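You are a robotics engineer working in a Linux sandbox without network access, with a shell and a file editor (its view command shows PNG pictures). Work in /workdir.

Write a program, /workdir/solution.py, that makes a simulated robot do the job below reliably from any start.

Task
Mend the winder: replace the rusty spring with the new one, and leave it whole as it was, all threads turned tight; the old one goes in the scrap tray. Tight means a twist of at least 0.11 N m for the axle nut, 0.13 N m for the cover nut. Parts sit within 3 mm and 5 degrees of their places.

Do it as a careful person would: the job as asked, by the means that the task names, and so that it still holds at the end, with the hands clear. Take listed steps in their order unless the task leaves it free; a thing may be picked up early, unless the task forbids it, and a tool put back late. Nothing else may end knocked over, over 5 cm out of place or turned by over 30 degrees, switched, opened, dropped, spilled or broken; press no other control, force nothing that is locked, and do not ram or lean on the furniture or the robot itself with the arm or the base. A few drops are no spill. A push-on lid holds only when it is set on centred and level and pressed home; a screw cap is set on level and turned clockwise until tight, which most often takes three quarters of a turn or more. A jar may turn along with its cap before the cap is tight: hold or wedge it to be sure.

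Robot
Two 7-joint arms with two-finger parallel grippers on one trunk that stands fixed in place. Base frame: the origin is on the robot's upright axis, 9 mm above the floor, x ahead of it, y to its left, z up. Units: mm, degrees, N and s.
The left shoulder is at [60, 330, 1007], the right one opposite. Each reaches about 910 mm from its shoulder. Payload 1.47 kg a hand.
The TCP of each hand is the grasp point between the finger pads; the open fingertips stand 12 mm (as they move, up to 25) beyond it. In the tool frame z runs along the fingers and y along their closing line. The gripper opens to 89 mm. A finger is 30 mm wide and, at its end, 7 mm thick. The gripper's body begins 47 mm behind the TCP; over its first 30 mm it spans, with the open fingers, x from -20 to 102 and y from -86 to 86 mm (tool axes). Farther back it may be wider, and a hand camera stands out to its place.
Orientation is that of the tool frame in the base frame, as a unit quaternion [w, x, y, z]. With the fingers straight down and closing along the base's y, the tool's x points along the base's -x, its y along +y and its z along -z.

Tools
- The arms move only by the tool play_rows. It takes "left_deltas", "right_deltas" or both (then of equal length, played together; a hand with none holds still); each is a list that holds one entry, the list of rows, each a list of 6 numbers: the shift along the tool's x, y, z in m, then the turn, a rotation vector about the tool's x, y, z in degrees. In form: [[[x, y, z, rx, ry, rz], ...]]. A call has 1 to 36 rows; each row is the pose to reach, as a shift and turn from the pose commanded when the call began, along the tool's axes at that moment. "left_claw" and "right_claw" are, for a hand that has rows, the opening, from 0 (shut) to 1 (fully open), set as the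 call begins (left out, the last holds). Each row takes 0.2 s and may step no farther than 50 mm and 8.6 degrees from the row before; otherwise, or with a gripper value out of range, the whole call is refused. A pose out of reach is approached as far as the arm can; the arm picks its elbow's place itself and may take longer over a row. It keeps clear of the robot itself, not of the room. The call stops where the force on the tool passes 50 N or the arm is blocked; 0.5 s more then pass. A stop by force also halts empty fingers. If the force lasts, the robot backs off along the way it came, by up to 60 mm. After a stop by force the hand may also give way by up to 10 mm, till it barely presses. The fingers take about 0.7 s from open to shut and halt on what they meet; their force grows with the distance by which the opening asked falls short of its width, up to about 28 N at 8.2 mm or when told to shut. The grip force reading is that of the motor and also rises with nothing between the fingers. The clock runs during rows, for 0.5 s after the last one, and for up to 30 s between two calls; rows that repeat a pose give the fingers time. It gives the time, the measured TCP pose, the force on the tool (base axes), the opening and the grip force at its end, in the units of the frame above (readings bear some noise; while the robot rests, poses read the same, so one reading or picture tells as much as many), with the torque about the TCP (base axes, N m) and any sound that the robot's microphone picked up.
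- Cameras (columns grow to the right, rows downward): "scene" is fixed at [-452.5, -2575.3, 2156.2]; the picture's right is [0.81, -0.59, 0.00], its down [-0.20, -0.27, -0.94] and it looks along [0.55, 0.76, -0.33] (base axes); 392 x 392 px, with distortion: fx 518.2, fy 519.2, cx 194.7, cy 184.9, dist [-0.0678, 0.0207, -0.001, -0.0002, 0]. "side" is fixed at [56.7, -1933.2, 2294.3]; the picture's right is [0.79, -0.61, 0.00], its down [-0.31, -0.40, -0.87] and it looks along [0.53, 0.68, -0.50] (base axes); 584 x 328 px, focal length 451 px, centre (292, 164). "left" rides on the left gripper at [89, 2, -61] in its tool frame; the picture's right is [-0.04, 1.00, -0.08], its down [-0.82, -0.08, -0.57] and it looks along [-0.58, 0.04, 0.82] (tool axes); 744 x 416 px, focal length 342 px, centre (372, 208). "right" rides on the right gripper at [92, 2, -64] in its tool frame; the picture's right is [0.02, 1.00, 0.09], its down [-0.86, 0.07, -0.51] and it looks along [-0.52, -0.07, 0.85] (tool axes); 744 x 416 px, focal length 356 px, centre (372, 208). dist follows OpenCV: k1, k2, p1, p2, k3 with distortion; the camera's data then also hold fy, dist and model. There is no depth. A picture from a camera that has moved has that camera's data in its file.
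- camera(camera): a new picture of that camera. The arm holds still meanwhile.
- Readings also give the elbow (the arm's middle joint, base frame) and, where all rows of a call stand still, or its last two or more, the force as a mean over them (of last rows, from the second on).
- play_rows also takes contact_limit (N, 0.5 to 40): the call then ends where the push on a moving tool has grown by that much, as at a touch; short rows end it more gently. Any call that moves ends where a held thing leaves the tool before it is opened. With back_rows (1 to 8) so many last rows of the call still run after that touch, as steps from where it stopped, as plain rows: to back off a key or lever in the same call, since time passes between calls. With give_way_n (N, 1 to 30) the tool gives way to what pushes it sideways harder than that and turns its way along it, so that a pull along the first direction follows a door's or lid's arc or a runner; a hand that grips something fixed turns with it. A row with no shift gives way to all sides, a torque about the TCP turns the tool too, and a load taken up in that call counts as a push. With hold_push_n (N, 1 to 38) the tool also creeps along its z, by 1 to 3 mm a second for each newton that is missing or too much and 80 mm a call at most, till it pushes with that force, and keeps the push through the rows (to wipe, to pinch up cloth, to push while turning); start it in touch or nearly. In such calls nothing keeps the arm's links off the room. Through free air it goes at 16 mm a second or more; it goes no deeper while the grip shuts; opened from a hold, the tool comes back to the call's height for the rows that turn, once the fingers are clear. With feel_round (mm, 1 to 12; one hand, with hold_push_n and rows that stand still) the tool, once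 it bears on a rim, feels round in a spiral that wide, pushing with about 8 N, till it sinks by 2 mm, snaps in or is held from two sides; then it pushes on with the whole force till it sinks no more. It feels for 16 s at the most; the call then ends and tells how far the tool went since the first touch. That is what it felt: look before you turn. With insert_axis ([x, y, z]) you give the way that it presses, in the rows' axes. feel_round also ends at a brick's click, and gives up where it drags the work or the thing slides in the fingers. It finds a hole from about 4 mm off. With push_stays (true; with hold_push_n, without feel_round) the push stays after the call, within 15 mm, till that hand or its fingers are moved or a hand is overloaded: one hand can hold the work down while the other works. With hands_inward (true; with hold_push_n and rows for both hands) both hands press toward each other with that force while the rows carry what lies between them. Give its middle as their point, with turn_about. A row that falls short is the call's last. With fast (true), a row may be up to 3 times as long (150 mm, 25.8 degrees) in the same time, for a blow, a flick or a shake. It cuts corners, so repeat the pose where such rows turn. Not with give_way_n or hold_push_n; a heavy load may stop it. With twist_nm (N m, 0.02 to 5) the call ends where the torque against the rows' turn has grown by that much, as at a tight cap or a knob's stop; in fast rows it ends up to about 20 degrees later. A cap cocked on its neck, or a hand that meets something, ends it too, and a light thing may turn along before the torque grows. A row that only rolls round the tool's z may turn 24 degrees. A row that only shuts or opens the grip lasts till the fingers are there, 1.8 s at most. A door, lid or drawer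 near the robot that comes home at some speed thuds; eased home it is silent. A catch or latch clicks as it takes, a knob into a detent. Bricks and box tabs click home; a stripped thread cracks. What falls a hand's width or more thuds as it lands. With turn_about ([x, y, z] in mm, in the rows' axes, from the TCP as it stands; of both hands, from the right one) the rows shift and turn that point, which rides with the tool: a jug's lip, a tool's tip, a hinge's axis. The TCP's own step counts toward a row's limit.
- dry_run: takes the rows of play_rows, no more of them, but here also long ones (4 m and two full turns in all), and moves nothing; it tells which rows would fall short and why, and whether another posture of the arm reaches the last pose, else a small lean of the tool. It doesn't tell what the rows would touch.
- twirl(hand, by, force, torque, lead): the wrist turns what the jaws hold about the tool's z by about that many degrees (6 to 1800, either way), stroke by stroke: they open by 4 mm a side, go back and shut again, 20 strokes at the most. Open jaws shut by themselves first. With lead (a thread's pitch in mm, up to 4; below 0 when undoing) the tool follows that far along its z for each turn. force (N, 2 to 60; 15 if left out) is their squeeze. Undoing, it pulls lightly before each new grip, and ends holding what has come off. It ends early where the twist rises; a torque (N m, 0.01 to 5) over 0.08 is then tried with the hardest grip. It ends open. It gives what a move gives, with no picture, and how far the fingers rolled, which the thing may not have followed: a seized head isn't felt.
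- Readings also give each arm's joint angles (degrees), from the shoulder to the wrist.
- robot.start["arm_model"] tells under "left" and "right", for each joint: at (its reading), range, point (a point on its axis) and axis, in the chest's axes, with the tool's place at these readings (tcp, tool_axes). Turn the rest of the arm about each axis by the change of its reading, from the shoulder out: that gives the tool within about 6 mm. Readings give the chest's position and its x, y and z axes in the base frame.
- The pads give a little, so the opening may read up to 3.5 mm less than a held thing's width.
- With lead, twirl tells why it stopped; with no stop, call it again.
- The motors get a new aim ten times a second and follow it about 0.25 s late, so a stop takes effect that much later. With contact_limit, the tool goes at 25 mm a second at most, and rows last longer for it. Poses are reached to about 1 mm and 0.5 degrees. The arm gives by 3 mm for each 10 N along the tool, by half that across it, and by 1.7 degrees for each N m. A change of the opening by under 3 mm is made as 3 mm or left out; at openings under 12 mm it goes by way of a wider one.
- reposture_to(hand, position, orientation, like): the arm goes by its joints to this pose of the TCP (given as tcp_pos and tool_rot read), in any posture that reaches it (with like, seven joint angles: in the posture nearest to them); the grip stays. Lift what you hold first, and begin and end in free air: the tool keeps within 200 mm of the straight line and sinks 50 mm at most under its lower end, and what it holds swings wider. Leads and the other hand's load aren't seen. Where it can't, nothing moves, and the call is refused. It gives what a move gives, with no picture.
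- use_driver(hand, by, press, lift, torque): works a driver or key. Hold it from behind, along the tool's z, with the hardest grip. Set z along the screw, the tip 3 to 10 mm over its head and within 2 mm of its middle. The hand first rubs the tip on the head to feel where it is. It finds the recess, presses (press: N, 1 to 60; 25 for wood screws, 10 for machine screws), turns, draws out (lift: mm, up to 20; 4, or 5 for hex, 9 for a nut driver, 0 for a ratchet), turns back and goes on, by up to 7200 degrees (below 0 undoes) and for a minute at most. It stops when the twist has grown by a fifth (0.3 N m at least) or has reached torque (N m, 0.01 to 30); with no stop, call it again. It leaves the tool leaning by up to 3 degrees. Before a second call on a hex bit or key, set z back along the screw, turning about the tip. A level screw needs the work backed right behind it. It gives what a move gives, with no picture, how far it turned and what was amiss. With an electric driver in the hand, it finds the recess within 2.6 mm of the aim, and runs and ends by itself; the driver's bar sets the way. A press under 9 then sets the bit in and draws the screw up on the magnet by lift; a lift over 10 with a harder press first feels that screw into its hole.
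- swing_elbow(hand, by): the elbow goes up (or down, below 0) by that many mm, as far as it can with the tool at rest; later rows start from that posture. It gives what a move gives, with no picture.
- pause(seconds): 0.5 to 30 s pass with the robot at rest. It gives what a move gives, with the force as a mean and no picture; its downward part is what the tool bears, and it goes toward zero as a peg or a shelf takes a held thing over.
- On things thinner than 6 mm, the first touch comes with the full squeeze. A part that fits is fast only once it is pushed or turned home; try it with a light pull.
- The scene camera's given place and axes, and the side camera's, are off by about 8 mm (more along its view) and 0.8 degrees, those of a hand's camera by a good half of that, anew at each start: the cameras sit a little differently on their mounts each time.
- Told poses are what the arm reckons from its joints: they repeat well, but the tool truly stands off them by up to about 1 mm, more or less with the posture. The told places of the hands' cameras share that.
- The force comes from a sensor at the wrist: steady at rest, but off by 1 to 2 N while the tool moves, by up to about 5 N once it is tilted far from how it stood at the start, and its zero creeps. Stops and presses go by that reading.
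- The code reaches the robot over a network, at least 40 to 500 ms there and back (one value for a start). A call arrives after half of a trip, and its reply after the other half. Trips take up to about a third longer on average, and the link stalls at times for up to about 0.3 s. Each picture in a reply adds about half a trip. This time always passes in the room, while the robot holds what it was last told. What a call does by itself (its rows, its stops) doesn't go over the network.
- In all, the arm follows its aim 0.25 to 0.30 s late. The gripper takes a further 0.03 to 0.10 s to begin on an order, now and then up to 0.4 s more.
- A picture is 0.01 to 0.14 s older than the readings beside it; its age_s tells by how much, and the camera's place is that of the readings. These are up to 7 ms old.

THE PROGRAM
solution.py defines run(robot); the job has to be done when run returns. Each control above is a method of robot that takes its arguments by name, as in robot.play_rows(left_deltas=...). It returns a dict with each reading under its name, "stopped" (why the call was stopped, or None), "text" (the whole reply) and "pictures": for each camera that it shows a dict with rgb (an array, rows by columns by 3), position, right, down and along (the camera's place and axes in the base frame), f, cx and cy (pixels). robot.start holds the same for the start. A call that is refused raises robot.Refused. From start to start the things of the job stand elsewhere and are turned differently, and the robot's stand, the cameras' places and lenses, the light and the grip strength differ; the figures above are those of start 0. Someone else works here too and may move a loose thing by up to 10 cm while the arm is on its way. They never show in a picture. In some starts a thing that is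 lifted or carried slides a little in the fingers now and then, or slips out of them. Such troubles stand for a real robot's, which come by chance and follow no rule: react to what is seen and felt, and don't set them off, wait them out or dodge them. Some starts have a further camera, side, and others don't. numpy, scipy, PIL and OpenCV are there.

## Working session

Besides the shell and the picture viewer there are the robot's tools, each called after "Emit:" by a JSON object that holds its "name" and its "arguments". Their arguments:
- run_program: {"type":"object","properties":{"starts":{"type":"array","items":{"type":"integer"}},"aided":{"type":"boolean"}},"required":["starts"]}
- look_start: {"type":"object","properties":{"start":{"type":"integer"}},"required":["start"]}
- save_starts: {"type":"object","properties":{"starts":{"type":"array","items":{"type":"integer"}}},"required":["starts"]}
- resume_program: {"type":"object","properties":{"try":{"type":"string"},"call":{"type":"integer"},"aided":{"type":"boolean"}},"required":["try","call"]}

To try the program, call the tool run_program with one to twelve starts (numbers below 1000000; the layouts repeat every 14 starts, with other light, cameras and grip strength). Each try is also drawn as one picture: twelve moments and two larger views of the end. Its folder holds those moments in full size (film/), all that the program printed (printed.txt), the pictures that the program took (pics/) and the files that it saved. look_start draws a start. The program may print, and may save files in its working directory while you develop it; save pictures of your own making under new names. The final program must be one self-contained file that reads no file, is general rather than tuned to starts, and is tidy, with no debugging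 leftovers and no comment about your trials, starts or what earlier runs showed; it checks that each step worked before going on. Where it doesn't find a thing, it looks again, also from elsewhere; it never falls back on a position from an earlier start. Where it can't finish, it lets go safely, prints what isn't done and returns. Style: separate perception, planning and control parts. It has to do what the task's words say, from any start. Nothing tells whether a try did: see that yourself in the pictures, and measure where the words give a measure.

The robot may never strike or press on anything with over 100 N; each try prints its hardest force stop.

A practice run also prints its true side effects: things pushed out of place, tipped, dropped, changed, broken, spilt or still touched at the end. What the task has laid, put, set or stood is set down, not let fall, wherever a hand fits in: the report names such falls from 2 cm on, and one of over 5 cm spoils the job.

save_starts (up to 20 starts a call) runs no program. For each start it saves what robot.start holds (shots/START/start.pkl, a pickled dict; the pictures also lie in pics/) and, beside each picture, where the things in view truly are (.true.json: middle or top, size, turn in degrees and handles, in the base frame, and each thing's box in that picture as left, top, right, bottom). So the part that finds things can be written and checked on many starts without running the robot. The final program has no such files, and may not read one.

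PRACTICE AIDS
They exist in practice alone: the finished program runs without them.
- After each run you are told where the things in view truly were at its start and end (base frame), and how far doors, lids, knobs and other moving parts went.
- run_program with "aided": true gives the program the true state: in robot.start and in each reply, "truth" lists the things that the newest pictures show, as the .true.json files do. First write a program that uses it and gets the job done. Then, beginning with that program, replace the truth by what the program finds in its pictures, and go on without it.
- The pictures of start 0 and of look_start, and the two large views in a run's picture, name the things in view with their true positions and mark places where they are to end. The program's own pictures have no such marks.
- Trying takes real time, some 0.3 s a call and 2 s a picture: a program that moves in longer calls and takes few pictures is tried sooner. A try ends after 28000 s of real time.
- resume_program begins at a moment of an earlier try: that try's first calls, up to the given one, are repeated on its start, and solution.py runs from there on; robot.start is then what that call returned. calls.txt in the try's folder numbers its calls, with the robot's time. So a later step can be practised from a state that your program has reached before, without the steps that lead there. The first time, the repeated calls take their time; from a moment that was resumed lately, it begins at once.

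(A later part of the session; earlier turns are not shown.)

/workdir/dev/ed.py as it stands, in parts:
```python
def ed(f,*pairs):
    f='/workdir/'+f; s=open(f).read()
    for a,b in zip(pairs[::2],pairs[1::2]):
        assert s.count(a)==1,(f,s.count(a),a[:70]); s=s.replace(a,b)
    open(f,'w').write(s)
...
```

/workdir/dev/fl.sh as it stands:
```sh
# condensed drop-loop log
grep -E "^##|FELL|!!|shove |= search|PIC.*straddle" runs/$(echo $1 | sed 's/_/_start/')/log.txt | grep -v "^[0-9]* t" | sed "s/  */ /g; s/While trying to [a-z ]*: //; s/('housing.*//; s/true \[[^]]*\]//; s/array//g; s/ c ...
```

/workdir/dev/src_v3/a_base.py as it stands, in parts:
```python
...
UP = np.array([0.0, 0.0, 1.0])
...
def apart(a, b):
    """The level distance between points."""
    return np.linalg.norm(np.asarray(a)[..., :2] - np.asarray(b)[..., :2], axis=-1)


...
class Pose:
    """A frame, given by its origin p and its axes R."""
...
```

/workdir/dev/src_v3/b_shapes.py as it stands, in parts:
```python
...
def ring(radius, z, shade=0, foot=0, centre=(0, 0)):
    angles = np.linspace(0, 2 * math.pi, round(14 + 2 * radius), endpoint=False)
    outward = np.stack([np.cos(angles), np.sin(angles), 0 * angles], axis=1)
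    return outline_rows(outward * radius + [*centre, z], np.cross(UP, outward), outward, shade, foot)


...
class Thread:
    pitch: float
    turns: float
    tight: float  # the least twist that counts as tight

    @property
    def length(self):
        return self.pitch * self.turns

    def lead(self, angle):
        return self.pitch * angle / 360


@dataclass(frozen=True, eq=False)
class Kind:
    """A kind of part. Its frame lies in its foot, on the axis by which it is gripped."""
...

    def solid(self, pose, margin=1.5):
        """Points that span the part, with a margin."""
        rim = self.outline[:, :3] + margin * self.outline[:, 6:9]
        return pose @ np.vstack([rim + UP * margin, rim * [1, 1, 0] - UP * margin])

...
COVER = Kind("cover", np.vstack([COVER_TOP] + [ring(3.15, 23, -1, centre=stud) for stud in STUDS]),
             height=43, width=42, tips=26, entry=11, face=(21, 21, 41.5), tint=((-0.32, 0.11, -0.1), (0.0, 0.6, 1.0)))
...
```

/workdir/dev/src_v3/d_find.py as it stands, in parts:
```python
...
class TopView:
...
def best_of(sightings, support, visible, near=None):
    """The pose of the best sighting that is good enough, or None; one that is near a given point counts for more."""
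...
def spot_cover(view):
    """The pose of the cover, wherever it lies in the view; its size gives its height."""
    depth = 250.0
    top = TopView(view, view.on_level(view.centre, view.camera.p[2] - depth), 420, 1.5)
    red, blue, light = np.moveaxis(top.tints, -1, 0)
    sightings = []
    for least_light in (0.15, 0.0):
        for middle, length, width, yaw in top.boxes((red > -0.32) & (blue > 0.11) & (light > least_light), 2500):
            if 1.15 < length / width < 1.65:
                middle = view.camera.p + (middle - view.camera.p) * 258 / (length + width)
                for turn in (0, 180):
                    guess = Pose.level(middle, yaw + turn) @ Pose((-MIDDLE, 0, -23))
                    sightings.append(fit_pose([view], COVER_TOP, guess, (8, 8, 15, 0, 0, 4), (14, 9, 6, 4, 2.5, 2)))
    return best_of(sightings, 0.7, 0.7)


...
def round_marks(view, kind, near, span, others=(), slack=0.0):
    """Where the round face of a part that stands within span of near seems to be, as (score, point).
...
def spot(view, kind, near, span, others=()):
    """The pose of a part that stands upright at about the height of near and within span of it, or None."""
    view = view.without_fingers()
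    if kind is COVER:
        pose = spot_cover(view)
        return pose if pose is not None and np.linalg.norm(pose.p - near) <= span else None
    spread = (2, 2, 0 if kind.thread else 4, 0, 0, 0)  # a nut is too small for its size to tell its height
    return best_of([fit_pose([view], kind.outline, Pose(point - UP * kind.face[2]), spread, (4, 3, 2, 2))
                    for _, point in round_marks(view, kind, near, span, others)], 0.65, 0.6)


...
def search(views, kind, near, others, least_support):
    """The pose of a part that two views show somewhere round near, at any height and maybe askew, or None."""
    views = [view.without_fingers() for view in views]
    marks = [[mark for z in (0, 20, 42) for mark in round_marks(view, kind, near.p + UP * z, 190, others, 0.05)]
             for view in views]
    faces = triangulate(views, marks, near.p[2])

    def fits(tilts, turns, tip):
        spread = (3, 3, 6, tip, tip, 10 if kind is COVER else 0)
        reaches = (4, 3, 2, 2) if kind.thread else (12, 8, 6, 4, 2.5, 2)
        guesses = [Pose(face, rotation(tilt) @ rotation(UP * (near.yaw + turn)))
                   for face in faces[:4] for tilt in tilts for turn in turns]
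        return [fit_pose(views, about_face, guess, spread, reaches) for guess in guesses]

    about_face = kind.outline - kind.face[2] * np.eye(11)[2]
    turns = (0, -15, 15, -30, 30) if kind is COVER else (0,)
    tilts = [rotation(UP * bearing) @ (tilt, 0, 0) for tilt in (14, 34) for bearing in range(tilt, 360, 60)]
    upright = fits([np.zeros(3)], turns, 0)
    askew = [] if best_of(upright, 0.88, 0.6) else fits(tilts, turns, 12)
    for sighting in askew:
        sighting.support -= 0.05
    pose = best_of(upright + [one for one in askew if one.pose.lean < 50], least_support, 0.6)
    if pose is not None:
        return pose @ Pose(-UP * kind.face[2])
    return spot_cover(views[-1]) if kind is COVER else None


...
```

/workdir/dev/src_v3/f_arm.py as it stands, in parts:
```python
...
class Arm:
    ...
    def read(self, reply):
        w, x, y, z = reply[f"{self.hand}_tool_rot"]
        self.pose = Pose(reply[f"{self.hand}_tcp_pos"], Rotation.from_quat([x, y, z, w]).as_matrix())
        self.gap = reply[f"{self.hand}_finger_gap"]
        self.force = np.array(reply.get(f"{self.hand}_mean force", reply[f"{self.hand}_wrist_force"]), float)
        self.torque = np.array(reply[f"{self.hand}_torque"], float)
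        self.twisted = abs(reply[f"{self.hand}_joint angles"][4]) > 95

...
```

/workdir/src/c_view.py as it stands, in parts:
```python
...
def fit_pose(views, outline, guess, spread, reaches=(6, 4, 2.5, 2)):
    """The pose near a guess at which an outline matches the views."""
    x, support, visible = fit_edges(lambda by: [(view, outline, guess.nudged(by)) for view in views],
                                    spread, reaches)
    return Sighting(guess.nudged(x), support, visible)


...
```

```bash
cd /workdir && cp dev/src_v3/c_view.py src/c_view.py && python - <<'E'
exec(open('dev/ed.py').read())
ed('src/b_shapes.py','''    def solid(self, pose, margin=1.5):''','''    @property
    def looks(self):
        """Its outline with an empty bore and, where it can be so, with the bright tip of its pin in there."""
        if self is COVER or self.on_head:
            return [self.outline]
        bore = self.outline[:, 9] < 0
        tip = ring(0.6 * apart(self.outline[bore], (0, 0)).max(), self.entry, 1)
        return [self.outline, np.vstack([self.outline[~bore], tip])]

    def solid(self, pose, margin=1.5):''')
ed('src/d_find.py','''    return best_of([fit_pose([view], kind.outline, Pose(point - UP * kind.face[2]), spread, (4, 3, 2, 2))
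                    for _, point in round_marks(view, kind, near, span, others)], 0.65, 0.6)
''','''    sightings = []
    for (roundness, point), outline in itertools.product(round_marks(view, kind, near, span, others), kind.looks):
        sightings.append(fit_pose([view], outline, Pose(point - UP * kind.face[2]), spread, (4, 3, 2, 2)))
        sightings[-1].support += min(0.1, roundness - 0.45)
    return best_of(sightings, 0.65, 0.6)
''',
'''    def fits(tilts, turns, tip):''','''    def fits(outline, tilts, tip):''',
'''        return [fit_pose(views, about_face, guess, spread, reaches) for guess in guesses]

    about_face = kind.outline - kind.face[2] * np.eye(11)[2]
''','''        about_face = outline - kind.face[2] * np.eye(11)[2]
        return [fit_pose(views, about_face, guess, spread, reaches) for guess in guesses]

''',
'''    upright = fits([np.zeros(3)], turns, 0)
    askew = [] if best_of(upright, 0.88, 0.6) else fits(tilts, turns, 12)
''','''    upright = [sighting for outline in kind.looks for sighting in fits(outline, [np.zeros(3)], 0)]
    askew = [] if best_of(upright, 0.88, 0.6) else fits(kind.outline, tilts, 12)
''')
E
cat > dev/soft.py <<'E'

# soften pictures
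def _sigma(im):
    g=im[...,1].astype(np.float32)
    def mag(s):
        b=cv2.GaussianBlur(g,(0,0),s); return np.hypot(cv2.Scharr(b,-1,1,0),cv2.Scharr(b,-1,0,1))
    a,b=mag(.5),mag(2.0); m=(a>np.percentile(a,99.7)); r=np.median(a[m]/b[m])**2
    return math.sqrt(max(0,(4-r*.25)/(r-1)))
_sg={}; _nr=np.random.default_rng(0)
def _soft(p,h):
    s=_sg.setdefault(h,_sigma(p['rgb']))
    im=cv2.GaussianBlur(p['rgb'].astype(np.float32),(0,0),math.sqrt(max(.01,1.4**2-s**2)))
    p['rgb']=np.clip(im+_nr.normal(0,1.3,im.shape),0,255).round().astype(np.uint8)
class _Soft:
    def __init__(s,r):
        s.r=r; s.start=r.start
        for h in ('left','right'):
            if h in s.start['pictures']: _soft(s.start['pictures'][h],h)
    def camera(s,camera):
        x=s.r.camera(camera=camera); _soft(x['pictures'][camera],camera); return x
    def __getattr__(s,n): return getattr(s.r,n)
_run2=run
def run(robot): _run2(_Soft(robot))
E
sed "s/SEED/None/;s/COUNT/2/;s/PROB/0.12/" dev/slip.py > /tmp/slip.py; cat dev/soft.py >> /tmp/slip.py; sed -i '1i _S["tmax"]=2600;_S["pmax"]=220' /tmp/slip.py; sh dev/build.sh /tmp/slip.py
```

```text
2146 solution.py
```

Emit:
{"name": "run_program", "arguments": {"starts": [5013,220,302,213,4003,30,228,15], "aided": true}}

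```text
start 5013: the program ran to its end; ended at 1214 s after 584 calls; force stops 0; side effects: none; picture: runs/057_start5013/film.png
truly, at the start (base frame, mm): new spring middle [654.0, -69.0, 758.0], turned -44.0 degrees; winder cover middle [730.0, 93.0, 789.0], turned -88.0 degrees; cover nut middle [687.0, 154.0, 797.0], turned -88.0 degrees; cover nut middle [773.0, 33.0, 797.0], turned -88.0 degrees; winder scrap top [719.0, -176.0, 756.0], turned -83.0 degrees; winder work board middle [690.0, 92.0, 749.0], turned -88.0 degrees; winder housing middle [730.0, 93.0, 777.0], turned -88.0 degrees
truly, at the end (base frame, mm): new spring middle [730.0, 115.0, 762.0], turned -44.0 degrees; winder cover middle [731.0, 94.0, 789.0], turned -88.0 degrees; cover nut middle [689.0, 154.0, 797.0], turned -36.0 degrees; cover nut middle [774.0, 32.0, 797.0], turned -153.0 degrees; rusty spring middle [723.0, -176.0, 762.0], turned -79.0 degrees; winder scrap top [720.0, -176.0, 756.0], turned -83.0 degrees; scrap tray middle [720.0, -176.0, 764.0], turned -83.0 degrees; winder work board middle [692.0, 91.0, 749.0], turned -88.0 degrees; winder housing middle [732.0, 93.0, 777.0], turned -88.0 degrees
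[t1214 c584] The winder is mended and the rusty spring is in the scrap tray.

start 220: the program ran to its end; ended at 1109 s after 571 calls; force stops 0; side effects: none; picture: runs/057_start220/film.png
truly, at the start (base frame, mm): new spring middle [792.0, -5.0, 742.0], turned -175.0 degrees; winder cover middle [728.0, 117.0, 773.0], turned -95.0 degrees; cover nut middle [692.0, 183.0, 781.0], turned 130.0 degrees; cover nut middle [764.0, 52.0, 782.0], turned 47.0 degrees; winder scrap top [678.0, -137.0, 740.0], turned -5.0 degrees; winder work board middle [688.0, 121.0, 733.0], turned -95.0 degrees; winder housing middle [728.0, 117.0, 761.0], turned -95.0 degrees; scrap tray middle [678.0, -137.0, 748.0], turned -5.0 degrees
truly, at the end (base frame, mm): new spring middle [729.0, 140.0, 746.0], turned -114.0 degrees; winder cover middle [727.0, 118.0, 773.0], turned -95.0 degrees; cover nut middle [692.0, 183.0, 781.0], turned -96.0 degrees; cover nut middle [763.0, 52.0, 781.0], turned -126.0 degrees; rusty spring middle [681.0, -136.0, 746.0], turned -132.0 degrees; winder scrap top [678.0, -137.0, 740.0], turned -5.0 degrees; scrap tray middle [678.0, -137.0, 748.0], turned -5.0 degrees; winder work board middle [688.0, 120.0, 733.0], turned -95.0 degrees; winder housing middle [728.0, 118.0, 761.0], turned -95.0 degrees
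[t1109 c571] The winder is mended and the rusty spring is in the scrap tray.

start 302: the program ran to its end; ended at 1088 s after 456 calls; force stops 0; side effects: none; picture: runs/057_start302/film.png
truly, at the start (base frame, mm): new spring middle [766.0, 13.0, 748.0], turned 176.0 degrees; winder cover middle [736.0, 135.0, 780.0], turned -94.0 degrees; cover nut middle [699.0, 199.0, 788.0], turned -58.0 degrees; cover nut middle [773.0, 70.0, 788.0], turned -92.0 degrees; winder scrap top [685.0, -117.0, 746.0], turned 164.0 degrees; scrap tray middle [685.0, -117.0, 754.0], turned 164.0 degrees; winder work board middle [696.0, 137.0, 739.0], turned -94.0 degrees; winder housing middle [736.0, 135.0, 767.0], turned -94.0 degrees
truly, at the end (base frame, mm): new spring middle [737.0, 156.0, 752.0], turned -157.0 degrees; strap reel middle [738.0, 156.0, 771.0], turned -67.0 degrees; winder cover middle [736.0, 311.0, 764.0], turned -94.0 degrees; axle nut middle [522.0, 112.0, 733.0], turned 26.0 degrees; cover nut middle [601.0, 279.0, 748.0], turned 92.0 degrees; cover nut middle [620.0, 66.0, 748.0], turned 136.0 degrees; rusty spring middle [686.0, -118.0, 752.0], turned -108.0 degrees; winder scrap top [685.0, -117.0, 746.0], turned 164.0 degrees; winder work board middle [696.0, 137.0, 739.0], turned -94.0 degrees; scrap tray middle [685.0, -117.0, 754.0], turned 164.0 degrees; winder housing middle [736.0, 134.0, 767.0], turned -94.0 degrees
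[t1084 c455] Stopping: could not fit the axle nut.
[t1088 c456] Not done: fit the axle nut; fit the cover; fit the cover nut; fit the

start 213: the program ran to its end; ended at 1019 s after 498 calls; force stops 0; side effects: none; picture: runs/057_start213/film.png
truly, at the start (base frame, mm): new spring middle [640.0, 1.0, 759.0], turned 97.0 degrees; winder cover middle [736.0, 146.0, 791.0], turned -92.0 degrees; cover nut middle [697.0, 209.0, 799.0], turned 32.0 degrees; cover nut middle [774.0, 82.0, 799.0], turned 173.0 degrees; winder scrap top [819.0, -114.0, 757.0], turned 152.0 degrees
truly, at the end (base frame, mm): new spring middle [737.0, 167.0, 763.0], turned 93.0 degrees; winder cover middle [735.0, 144.0, 790.0], turned -93.0 degrees; cover nut middle [697.0, 209.0, 798.0], turned 163.0 degrees; rusty spring middle [816.0, -110.0, 763.0], turned -119.0 degrees; winder scrap top [819.0, -114.0, 757.0], turned 152.0 degrees; winder work board middle [696.0, 147.0, 750.0], turned -92.0 degrees; winder housing middle [735.0, 145.0, 778.0], turned -93.0 degrees; scrap tray middle [819.0, -114.0, 765.0], turned 152.0 degrees; shutter winder leaflet middle [1000.0, 130.0, 870.0], turned -92.0 degrees
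[t1019 c498] The winder is mended and the rusty spring is in the scrap tray.

start 4003: the program ran to its end; ended at 1020 s after 542 calls; force stops 0; side effects: none; picture: runs/057_start4003/film.png
truly, at the start (base frame, mm): new spring middle [662.0, -58.0, 746.0], turned 169.0 degrees; winder cover middle [715.0, 73.0, 778.0], turned -93.0 degrees; cover nut middle [677.0, 137.0, 786.0], turned -109.0 degrees; cover nut middle [753.0, 9.0, 787.0], turned -128.0 degrees; winder scrap top [713.0, -182.0, 744.0], turned 50.0 degrees
truly, at the end (base frame, mm): new spring middle [717.0, 94.0, 750.0], turned 176.0 degrees; winder cover middle [715.0, 73.0, 778.0], turned -93.0 degrees; cover nut middle [678.0, 137.0, 785.0], turned 11.0 degrees; cover nut middle [753.0, 8.0, 785.0], turned 78.0 degrees; rusty spring middle [714.0, -183.0, 750.0], turned -37.0 degrees; winder scrap top [713.0, -183.0, 744.0], turned 51.0 degrees; scrap tray middle [713.0, -183.0, 752.0], turned 51.0 degrees; winder work board middle [675.0, 75.0, 737.0], turned -93.0 degrees; winder housing middle [715.0, 72.0, 765.0], turned -93.0 degrees
[t1020 c542] The winder is mended and the rusty spring is in the scrap tray.

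start 30: the program ran to its end; ended at 1102 s after 579 calls; force stops 0; side effects: none; picture: runs/057_start30/film.png
truly, at the start (base frame, mm): new spring middle [705.0, -38.0, 753.0], turned 76.0 degrees; winder cover middle [726.0, 116.0, 785.0], turned -89.0 degrees; cover nut middle [683.0, 177.0, 792.0], turned -89.0 degrees; cover nut middle [768.0, 55.0, 794.0], turned 174.0 degrees; winder scrap top [705.0, -140.0, 751.0], turned 7.0 degrees; winder work board middle [685.0, 115.0, 744.0], turned -89.0 degrees
truly, at the end (base frame, mm): new spring middle [725.0, 138.0, 757.0], turned 75.0 degrees; winder cover middle [725.0, 117.0, 785.0], turned -89.0 degrees; cover nut middle [684.0, 177.0, 792.0], turned -35.0 degrees; cover nut middle [768.0, 55.0, 792.0], turned 36.0 degrees; rusty spring middle [707.0, -140.0, 757.0], turned -84.0 degrees; winder scrap top [705.0, -140.0, 751.0], turned 7.0 degrees; scrap tray middle [705.0, -140.0, 759.0], turned 7.0 degrees; winder work board middle [686.0, 115.0, 744.0], turned -89.0 degrees; winder housing middle [726.0, 116.0, 773.0], turned -89.0 degrees
[t1102 c579] The winder is mended and the rusty spring is in the scrap tray.

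start 228: the program ran to its end; ended at 1032 s after 547 calls; force stops 0; side effects: none; picture: runs/057_start228/film.png
truly, at the start (base frame, mm): new spring middle [821.0, -20.0, 747.0], turned -89.0 degrees; winder cover middle [720.0, 97.0, 779.0], turned -90.0 degrees; cover nut middle [679.0, 159.0, 786.0], turned -90.0 degrees; winder scrap top [692.0, -150.0, 745.0], turned -98.0 degrees; scrap tray middle [692.0, -150.0, 753.0], turned -98.0 degrees; winder work board middle [680.0, 97.0, 738.0], turned -90.0 degrees; winder housing middle [720.0, 97.0, 766.0], turned -90.0 degrees
truly, at the end (base frame, mm): new spring middle [721.0, 118.0, 751.0], turned -70.0 degrees; winder cover middle [721.0, 96.0, 779.0], turned -91.0 degrees; cover nut middle [681.0, 159.0, 786.0], turned -38.0 degrees; cover nut middle [761.0, 34.0, 786.0], turned 138.0 degrees; rusty spring middle [693.0, -151.0, 751.0], turned -98.0 degrees; winder scrap top [693.0, -150.0, 745.0], turned -98.0 degrees; scrap tray middle [693.0, -150.0, 753.0], turned -98.0 degrees; winder work board middle [681.0, 97.0, 738.0], turned -90.0 degrees; winder housing middle [721.0, 96.0, 766.0], turned -91.0 degrees; shutter winder leaflet middle [968.0, 132.0, 859.0], turned -93.0 degrees
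[t1032 c547] The winder is mended and the rusty spring is in the scrap tray.

start 15: the program ran to its end; ended at 1203 s after 571 calls; force stops 0; side effects: none; picture: runs/057_start15/film.png
truly, at the start (base frame, mm): new spring middle [654.0, -69.0, 758.0], turned -44.0 degrees; winder cover middle [730.0, 93.0, 789.0], turned -88.0 degrees; cover nut middle [687.0, 154.0, 797.0], turned -88.0 degrees; cover nut middle [773.0, 33.0, 797.0], turned -88.0 degrees; winder scrap top [719.0, -176.0, 756.0], turned -83.0 degrees; scrap tray middle [719.0, -176.0, 764.0], turned -83.0 degrees; winder work board middle [690.0, 92.0, 749.0], turned -88.0 degrees; winder housing middle [730.0, 93.0, 777.0], turned -88.0 degrees
truly, at the end (base frame, mm): new spring middle [729.0, 116.0, 762.0], turned -45.0 degrees; winder cover middle [729.0, 95.0, 789.0], turned -88.0 degrees; cover nut middle [687.0, 155.0, 797.0], turned -44.0 degrees; cover nut middle [773.0, 33.0, 797.0], turned -168.0 degrees; rusty spring middle [720.0, -174.0, 762.0], turned -89.0 degrees; winder scrap top [719.0, -175.0, 756.0], turned -83.0 degrees; scrap tray middle [719.0, -175.0, 764.0], turned -83.0 degrees; winder work board middle [690.0, 92.0, 749.0], turned -88.0 degrees; winder housing middle [730.0, 94.0, 777.0], turned -88.0 degrees
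[t1203 c571] The winder is mended and the rusty spring is in the scrap tray.
```

```bash
cd /workdir && ls && ls src dev && sh dev/fl.sh 057_302 900 | tail -30
```

```text
dev
pics
runs
shots
solution.py
src
start0
view
dev:
al.py
bl.py
blur.py
build.sh
core0.py
cov.py
dl.sh
draw.py
draw2.py
e1.py
e2.py
e3.py
e4.py
e5.py
e6.py
e7.py
ed.py
endpics.py
eps.py
errs.py
fl.sh
harness.py
held.py
kin.py
kn.py
learn_finger.py
lg.py
lib.py
lint.py
loop.py
loop.sh
off.py
parks.py
pr.py
r4009.sh
rk.sh
rs.py
show.py
slip.py
slip.sh
soft.py
solution_v1.py
solution_v2.py
solution_v3.py
src_v2x
src_v3
sv.py
t_kin.py
t_kin2.py
tg.py
tl.py
tq.py
truths.py
ts.py
w2.py
w3.py

src:
a_base.py
b_shapes.py
c_view.py
d_find.py
e_plan.py
f_arm.py
g_job.py

## 0 find the winder call 0 ;
## 1 take off the cover nut call 16 ;20 PIC v009 str ;
## 2 take off the cover nut call 49 ;53 PIC v011 str ;
## 3 take off the cover call 106 ;110 PIC v013 str ;
## 4 take off the axle nut call 119 ;123 PIC v015 str ;
## 5 take off the reel call 154 ;158 PIC v017 str ;
## 6 take off the rusty spring call 168 ;172 PIC v020 str ;!! the rusty spring slipped out. ; = search rusty spring [585.6 -84.2 743.4] y-91.8 l15.3  y-96 tilt 0 ERR [0.6 -2.2 1.4] ;189 PIC v024 str ;!! the rusty spring is not to be seen where it was. ;(none x1)  = search rusty spring [585.1 -83. 740.9] y-91.8 l0.0  y-96 tilt 0 ERR [0.1 -1. -1.1] ;
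## 7 lay the rusty spring in the scrap tray call 197 ;204 PIC v030 str ;
## 8 fit the new spring call 218 ;222 PIC v034 str ;235 PIC v036 str ;
## 9 fit the reel call 250 ;254 PIC v040 str ;
## 10 fit the axle nut call 269 ;273 PIC v044 str ;!! the axle nut slipped out. ;(none x9)  = search axle nut [718.7 177.4 772. ] y4.1 l0.0  y-123 tilt 0 ERR [0.7 -0.6 -2.5] ; shove plan_freeing (([718.7, 177.4, 807.7]), 'y30 l0', ([-58. , -15.5, 0. ])) ;!! the fingers had no room round the axle nut. ;(none x21)  = search_ axle nut [671.9 156.6 746.9] y-6.0 l78.0  y-99 tilt 90 ERR [-1.1 0.6 -0.6] ; shove pinch w23 tips14 y-6 l0 ;!! the fingers missed the axle nut. ;(none x11)  = search_ axle nut [673.1 146.7 745.9] y-6.0 l78.0  y83 tilt 90 ERR [-0.9 -0.3 -1.6] ; shove pinch w23 tips6 y-6 l0 ;!! the axle nut slipped out. ;(none x11)  = search_ axle nut [672.7 145.2 745.9] y-6.0 l78.0  y84 tilt 90 ERR [-1.3 -1.8 -1.6] ; shove pinch w23 tips9 y-6 l0 ;!! the axle nut lay on its side. ;(none x16)  = search_ axle nut [587.2 100. 744.9] y-12.0 l78.0  y84 tilt 90 ERR [-0.8 1. -2.6] ; shove plan_
```

```bash
cd /workdir && sh dev/fl.sh 057_302 5000 | tail -1 | tr ';' '\n'; cat dev/fl.sh; cat dev/lg.py; cat dev/build.sh; ls runs | tail -12
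```

```text
## 10 fit the axle nut call 269 
273 PIC v044 str 
!! the axle nut slipped out. 
(none x9)  = search axle nut [718.7 177.4 772. ] y4.1 l0.0  y-123 tilt 0 ERR [0.7 -0.6 -2.5] 
 shove plan_freeing (([718.7, 177.4, 807.7]), 'y30 l0', ([-58. , -15.5, 0. ])) 
!! the fingers had no room round the axle nut. 
(none x21)  = search_ axle nut [671.9 156.6 746.9] y-6.0 l78.0  y-99 tilt 90 ERR [-1.1 0.6 -0.6] 
 shove pinch w23 tips14 y-6 l0 
!! the fingers missed the axle nut. 
(none x11)  = search_ axle nut [673.1 146.7 745.9] y-6.0 l78.0  y83 tilt 90 ERR [-0.9 -0.3 -1.6] 
 shove pinch w23 tips6 y-6 l0 
!! the axle nut slipped out. 
(none x11)  = search_ axle nut [672.7 145.2 745.9] y-6.0 l78.0  y84 tilt 90 ERR [-1.3 -1.8 -1.6] 
 shove pinch w23 tips9 y-6 l0 
!! the axle nut lay on its side. 
(none x16)  = search_ axle nut [587.2 100. 744.9] y-12.0 l78.0  y84 tilt 90 ERR [-0.8 1. -2.6] 
 shove plan_righting (([616.2, 92.3, 785.2]), 'y-105 l0', ([-40.6, 10.9, 0. ])) 
!! the axle nut lay on its side. 
(none x11)  = search_ axle nut [563.5 105.1 743.9] y-14.0 l90.0  y76 tilt 90 ERR [-3.5 0.1 -3.6] 
 shove plan_righting (([592.4, 97.4, 784.4]), 'y-105 l0', ([-40.6, 10.9, 0. ])) 
!! the axle nut lay on its side. 
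(none x11)  = search_ axle nut [540.1 111. 746.9] y-14.0 l78.0  y75 tilt 90 ERR [-0.9 -0. -0.6] 
 shove plan_righting (([569.1, 103.2, 785.2]), 'y-105 l0', ([-40.6, 10.9, 0. ])) 
!! the axle nut lay on its side. 
 = search axle nut [515.6 111. 723.8] y-14.6 l5.2  
 shove plan_freeing (([516.4, 111.6, 759.5]), 'y90 l0', ([15., 0., 0.])) 
!! the fingers had no room round the axle nut. 
 = search axle nut [522.2 111.3 724.6] y-14.6 l0.0  y26 tilt 180 ERR [0.2 -0.7 -2.9] 
395 PIC v080 str 
!! the axle nut lies the other way up. 
 = search^ axle nut [522.2 110.9 725.3] y-14.6 l0.0  y26 tilt 180 ERR [0.2 -1.1 -2.2] 
403 PIC v083 str 
!! a finger met something beside the axle nut. 
 = search^ axle nut [521.9 111. 725.5] y0.0 l0.0  y26 tilt 180 ERR [-0.1 -1. -2. ] 
413 PIC v086 str 
!! a finger met something beside the axle nut. 
 = search^ axle nut [521.5 110.8 723.3] y0.1 l3.0  y26 tilt 180 ERR [-0.5 -1.2 -4.2] 
 shove plan_freeing (([522. , 110.9, 759. ]), 'y30 l0', ([39. , 22.5, 0. ])) 
!! the fingers had no room round the axle nut. 
 = search^ axle nut [522.9 110.8 725.1] y-0.8 l5.9  y26 tilt 180 ERR [0.9 -1.2 -2.4] 
 shove plan_freeing None 
 shove plan_freeing None 
431 PIC v091 str 
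!! a finger met something beside the axle nut. 
 = search^ axle nut [521.8 111. 723.7] y-1.0 l0.0  y26 tilt 180 ERR [-0.2 -1. -3.8] 
 shove plan_freeing None 
 shove plan_freeing None 
441 PIC v094 str 
!! a finger met something beside the axle nut. 
 = search^ axle nut [523. 110.8 724.3] y-0.5 l5.4  y26 tilt 180 ERR [1. -1.2 -3.2] 
 shove plan_freeing None 
 shove plan_freeing None 
451 PIC v097 str 
!! a finger met something beside the axle nut. 
!! Stopping: could not fit the axle nut. 
!! Not done: fit the axle nut
 fit the cover
 fit the cover nut
 fit the cover nut
 see that the rusty spring is still in the tray. 

# condensed drop-loop log
grep -E "^##|FELL|!!|shove |= search|PIC.*straddle" runs/$(echo $1 | sed 's/_/_start/')/log.txt | grep -v "^[0-9]* t" | sed "s/  */ /g; s/While trying to [a-z ]*: //; s/('housing.*//; s/true \[[^]]*\]//; s/array//g; s/ cpu.*//; s/straddle.*/str/; s/ t [0-9.]*$//; s/\[ /[/g" | awk '{ if ($0 ~ /search.*None/) n++; else { if(n) printf "(none x%d) ", n; n=0; if ($0 ~ /^##/) printf "\n"; printf "%s ;", $0 } }' | cut -c1-${2:-420}
# usage: lg.py run_start from to [width]
import sys,re
r=sys.argv[1].replace('_','_start'); a,b=int(sys.argv[2]),int(sys.argv[3]); w=int(sys.argv[4]) if len(sys.argv)>4 else 170; n=0
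for l in open(f'/workdir/runs/{r}/log.txt'):
    m=re.match(r'(\d+) ',l)
    if m: n=int(m.group(1))
    if a<=n<=b:
        l=re.sub(r' J \[[^\]]*\]','',l.rstrip()); l=re.sub(r' +',' ',l).replace('[ ','[').replace(' ]',']').replace("('housing', ",'(h ').replace(': the force on the tool changed by as much as','force')
        print(l[:w])
cd /workdir
if [ "$1" = final ]; then cat src/*.py > solution.py; else cat src/*.py dev/harness.py $1 > solution.py; fi
python -c "import ast;ast.parse(open('solution.py').read())"; wc -l solution.py
055_start61010
056_start5013
056_start61002
056_start61004
057_start15
057_start213
057_start220
057_start228
057_start30
057_start302
057_start4003
057_start5013
```

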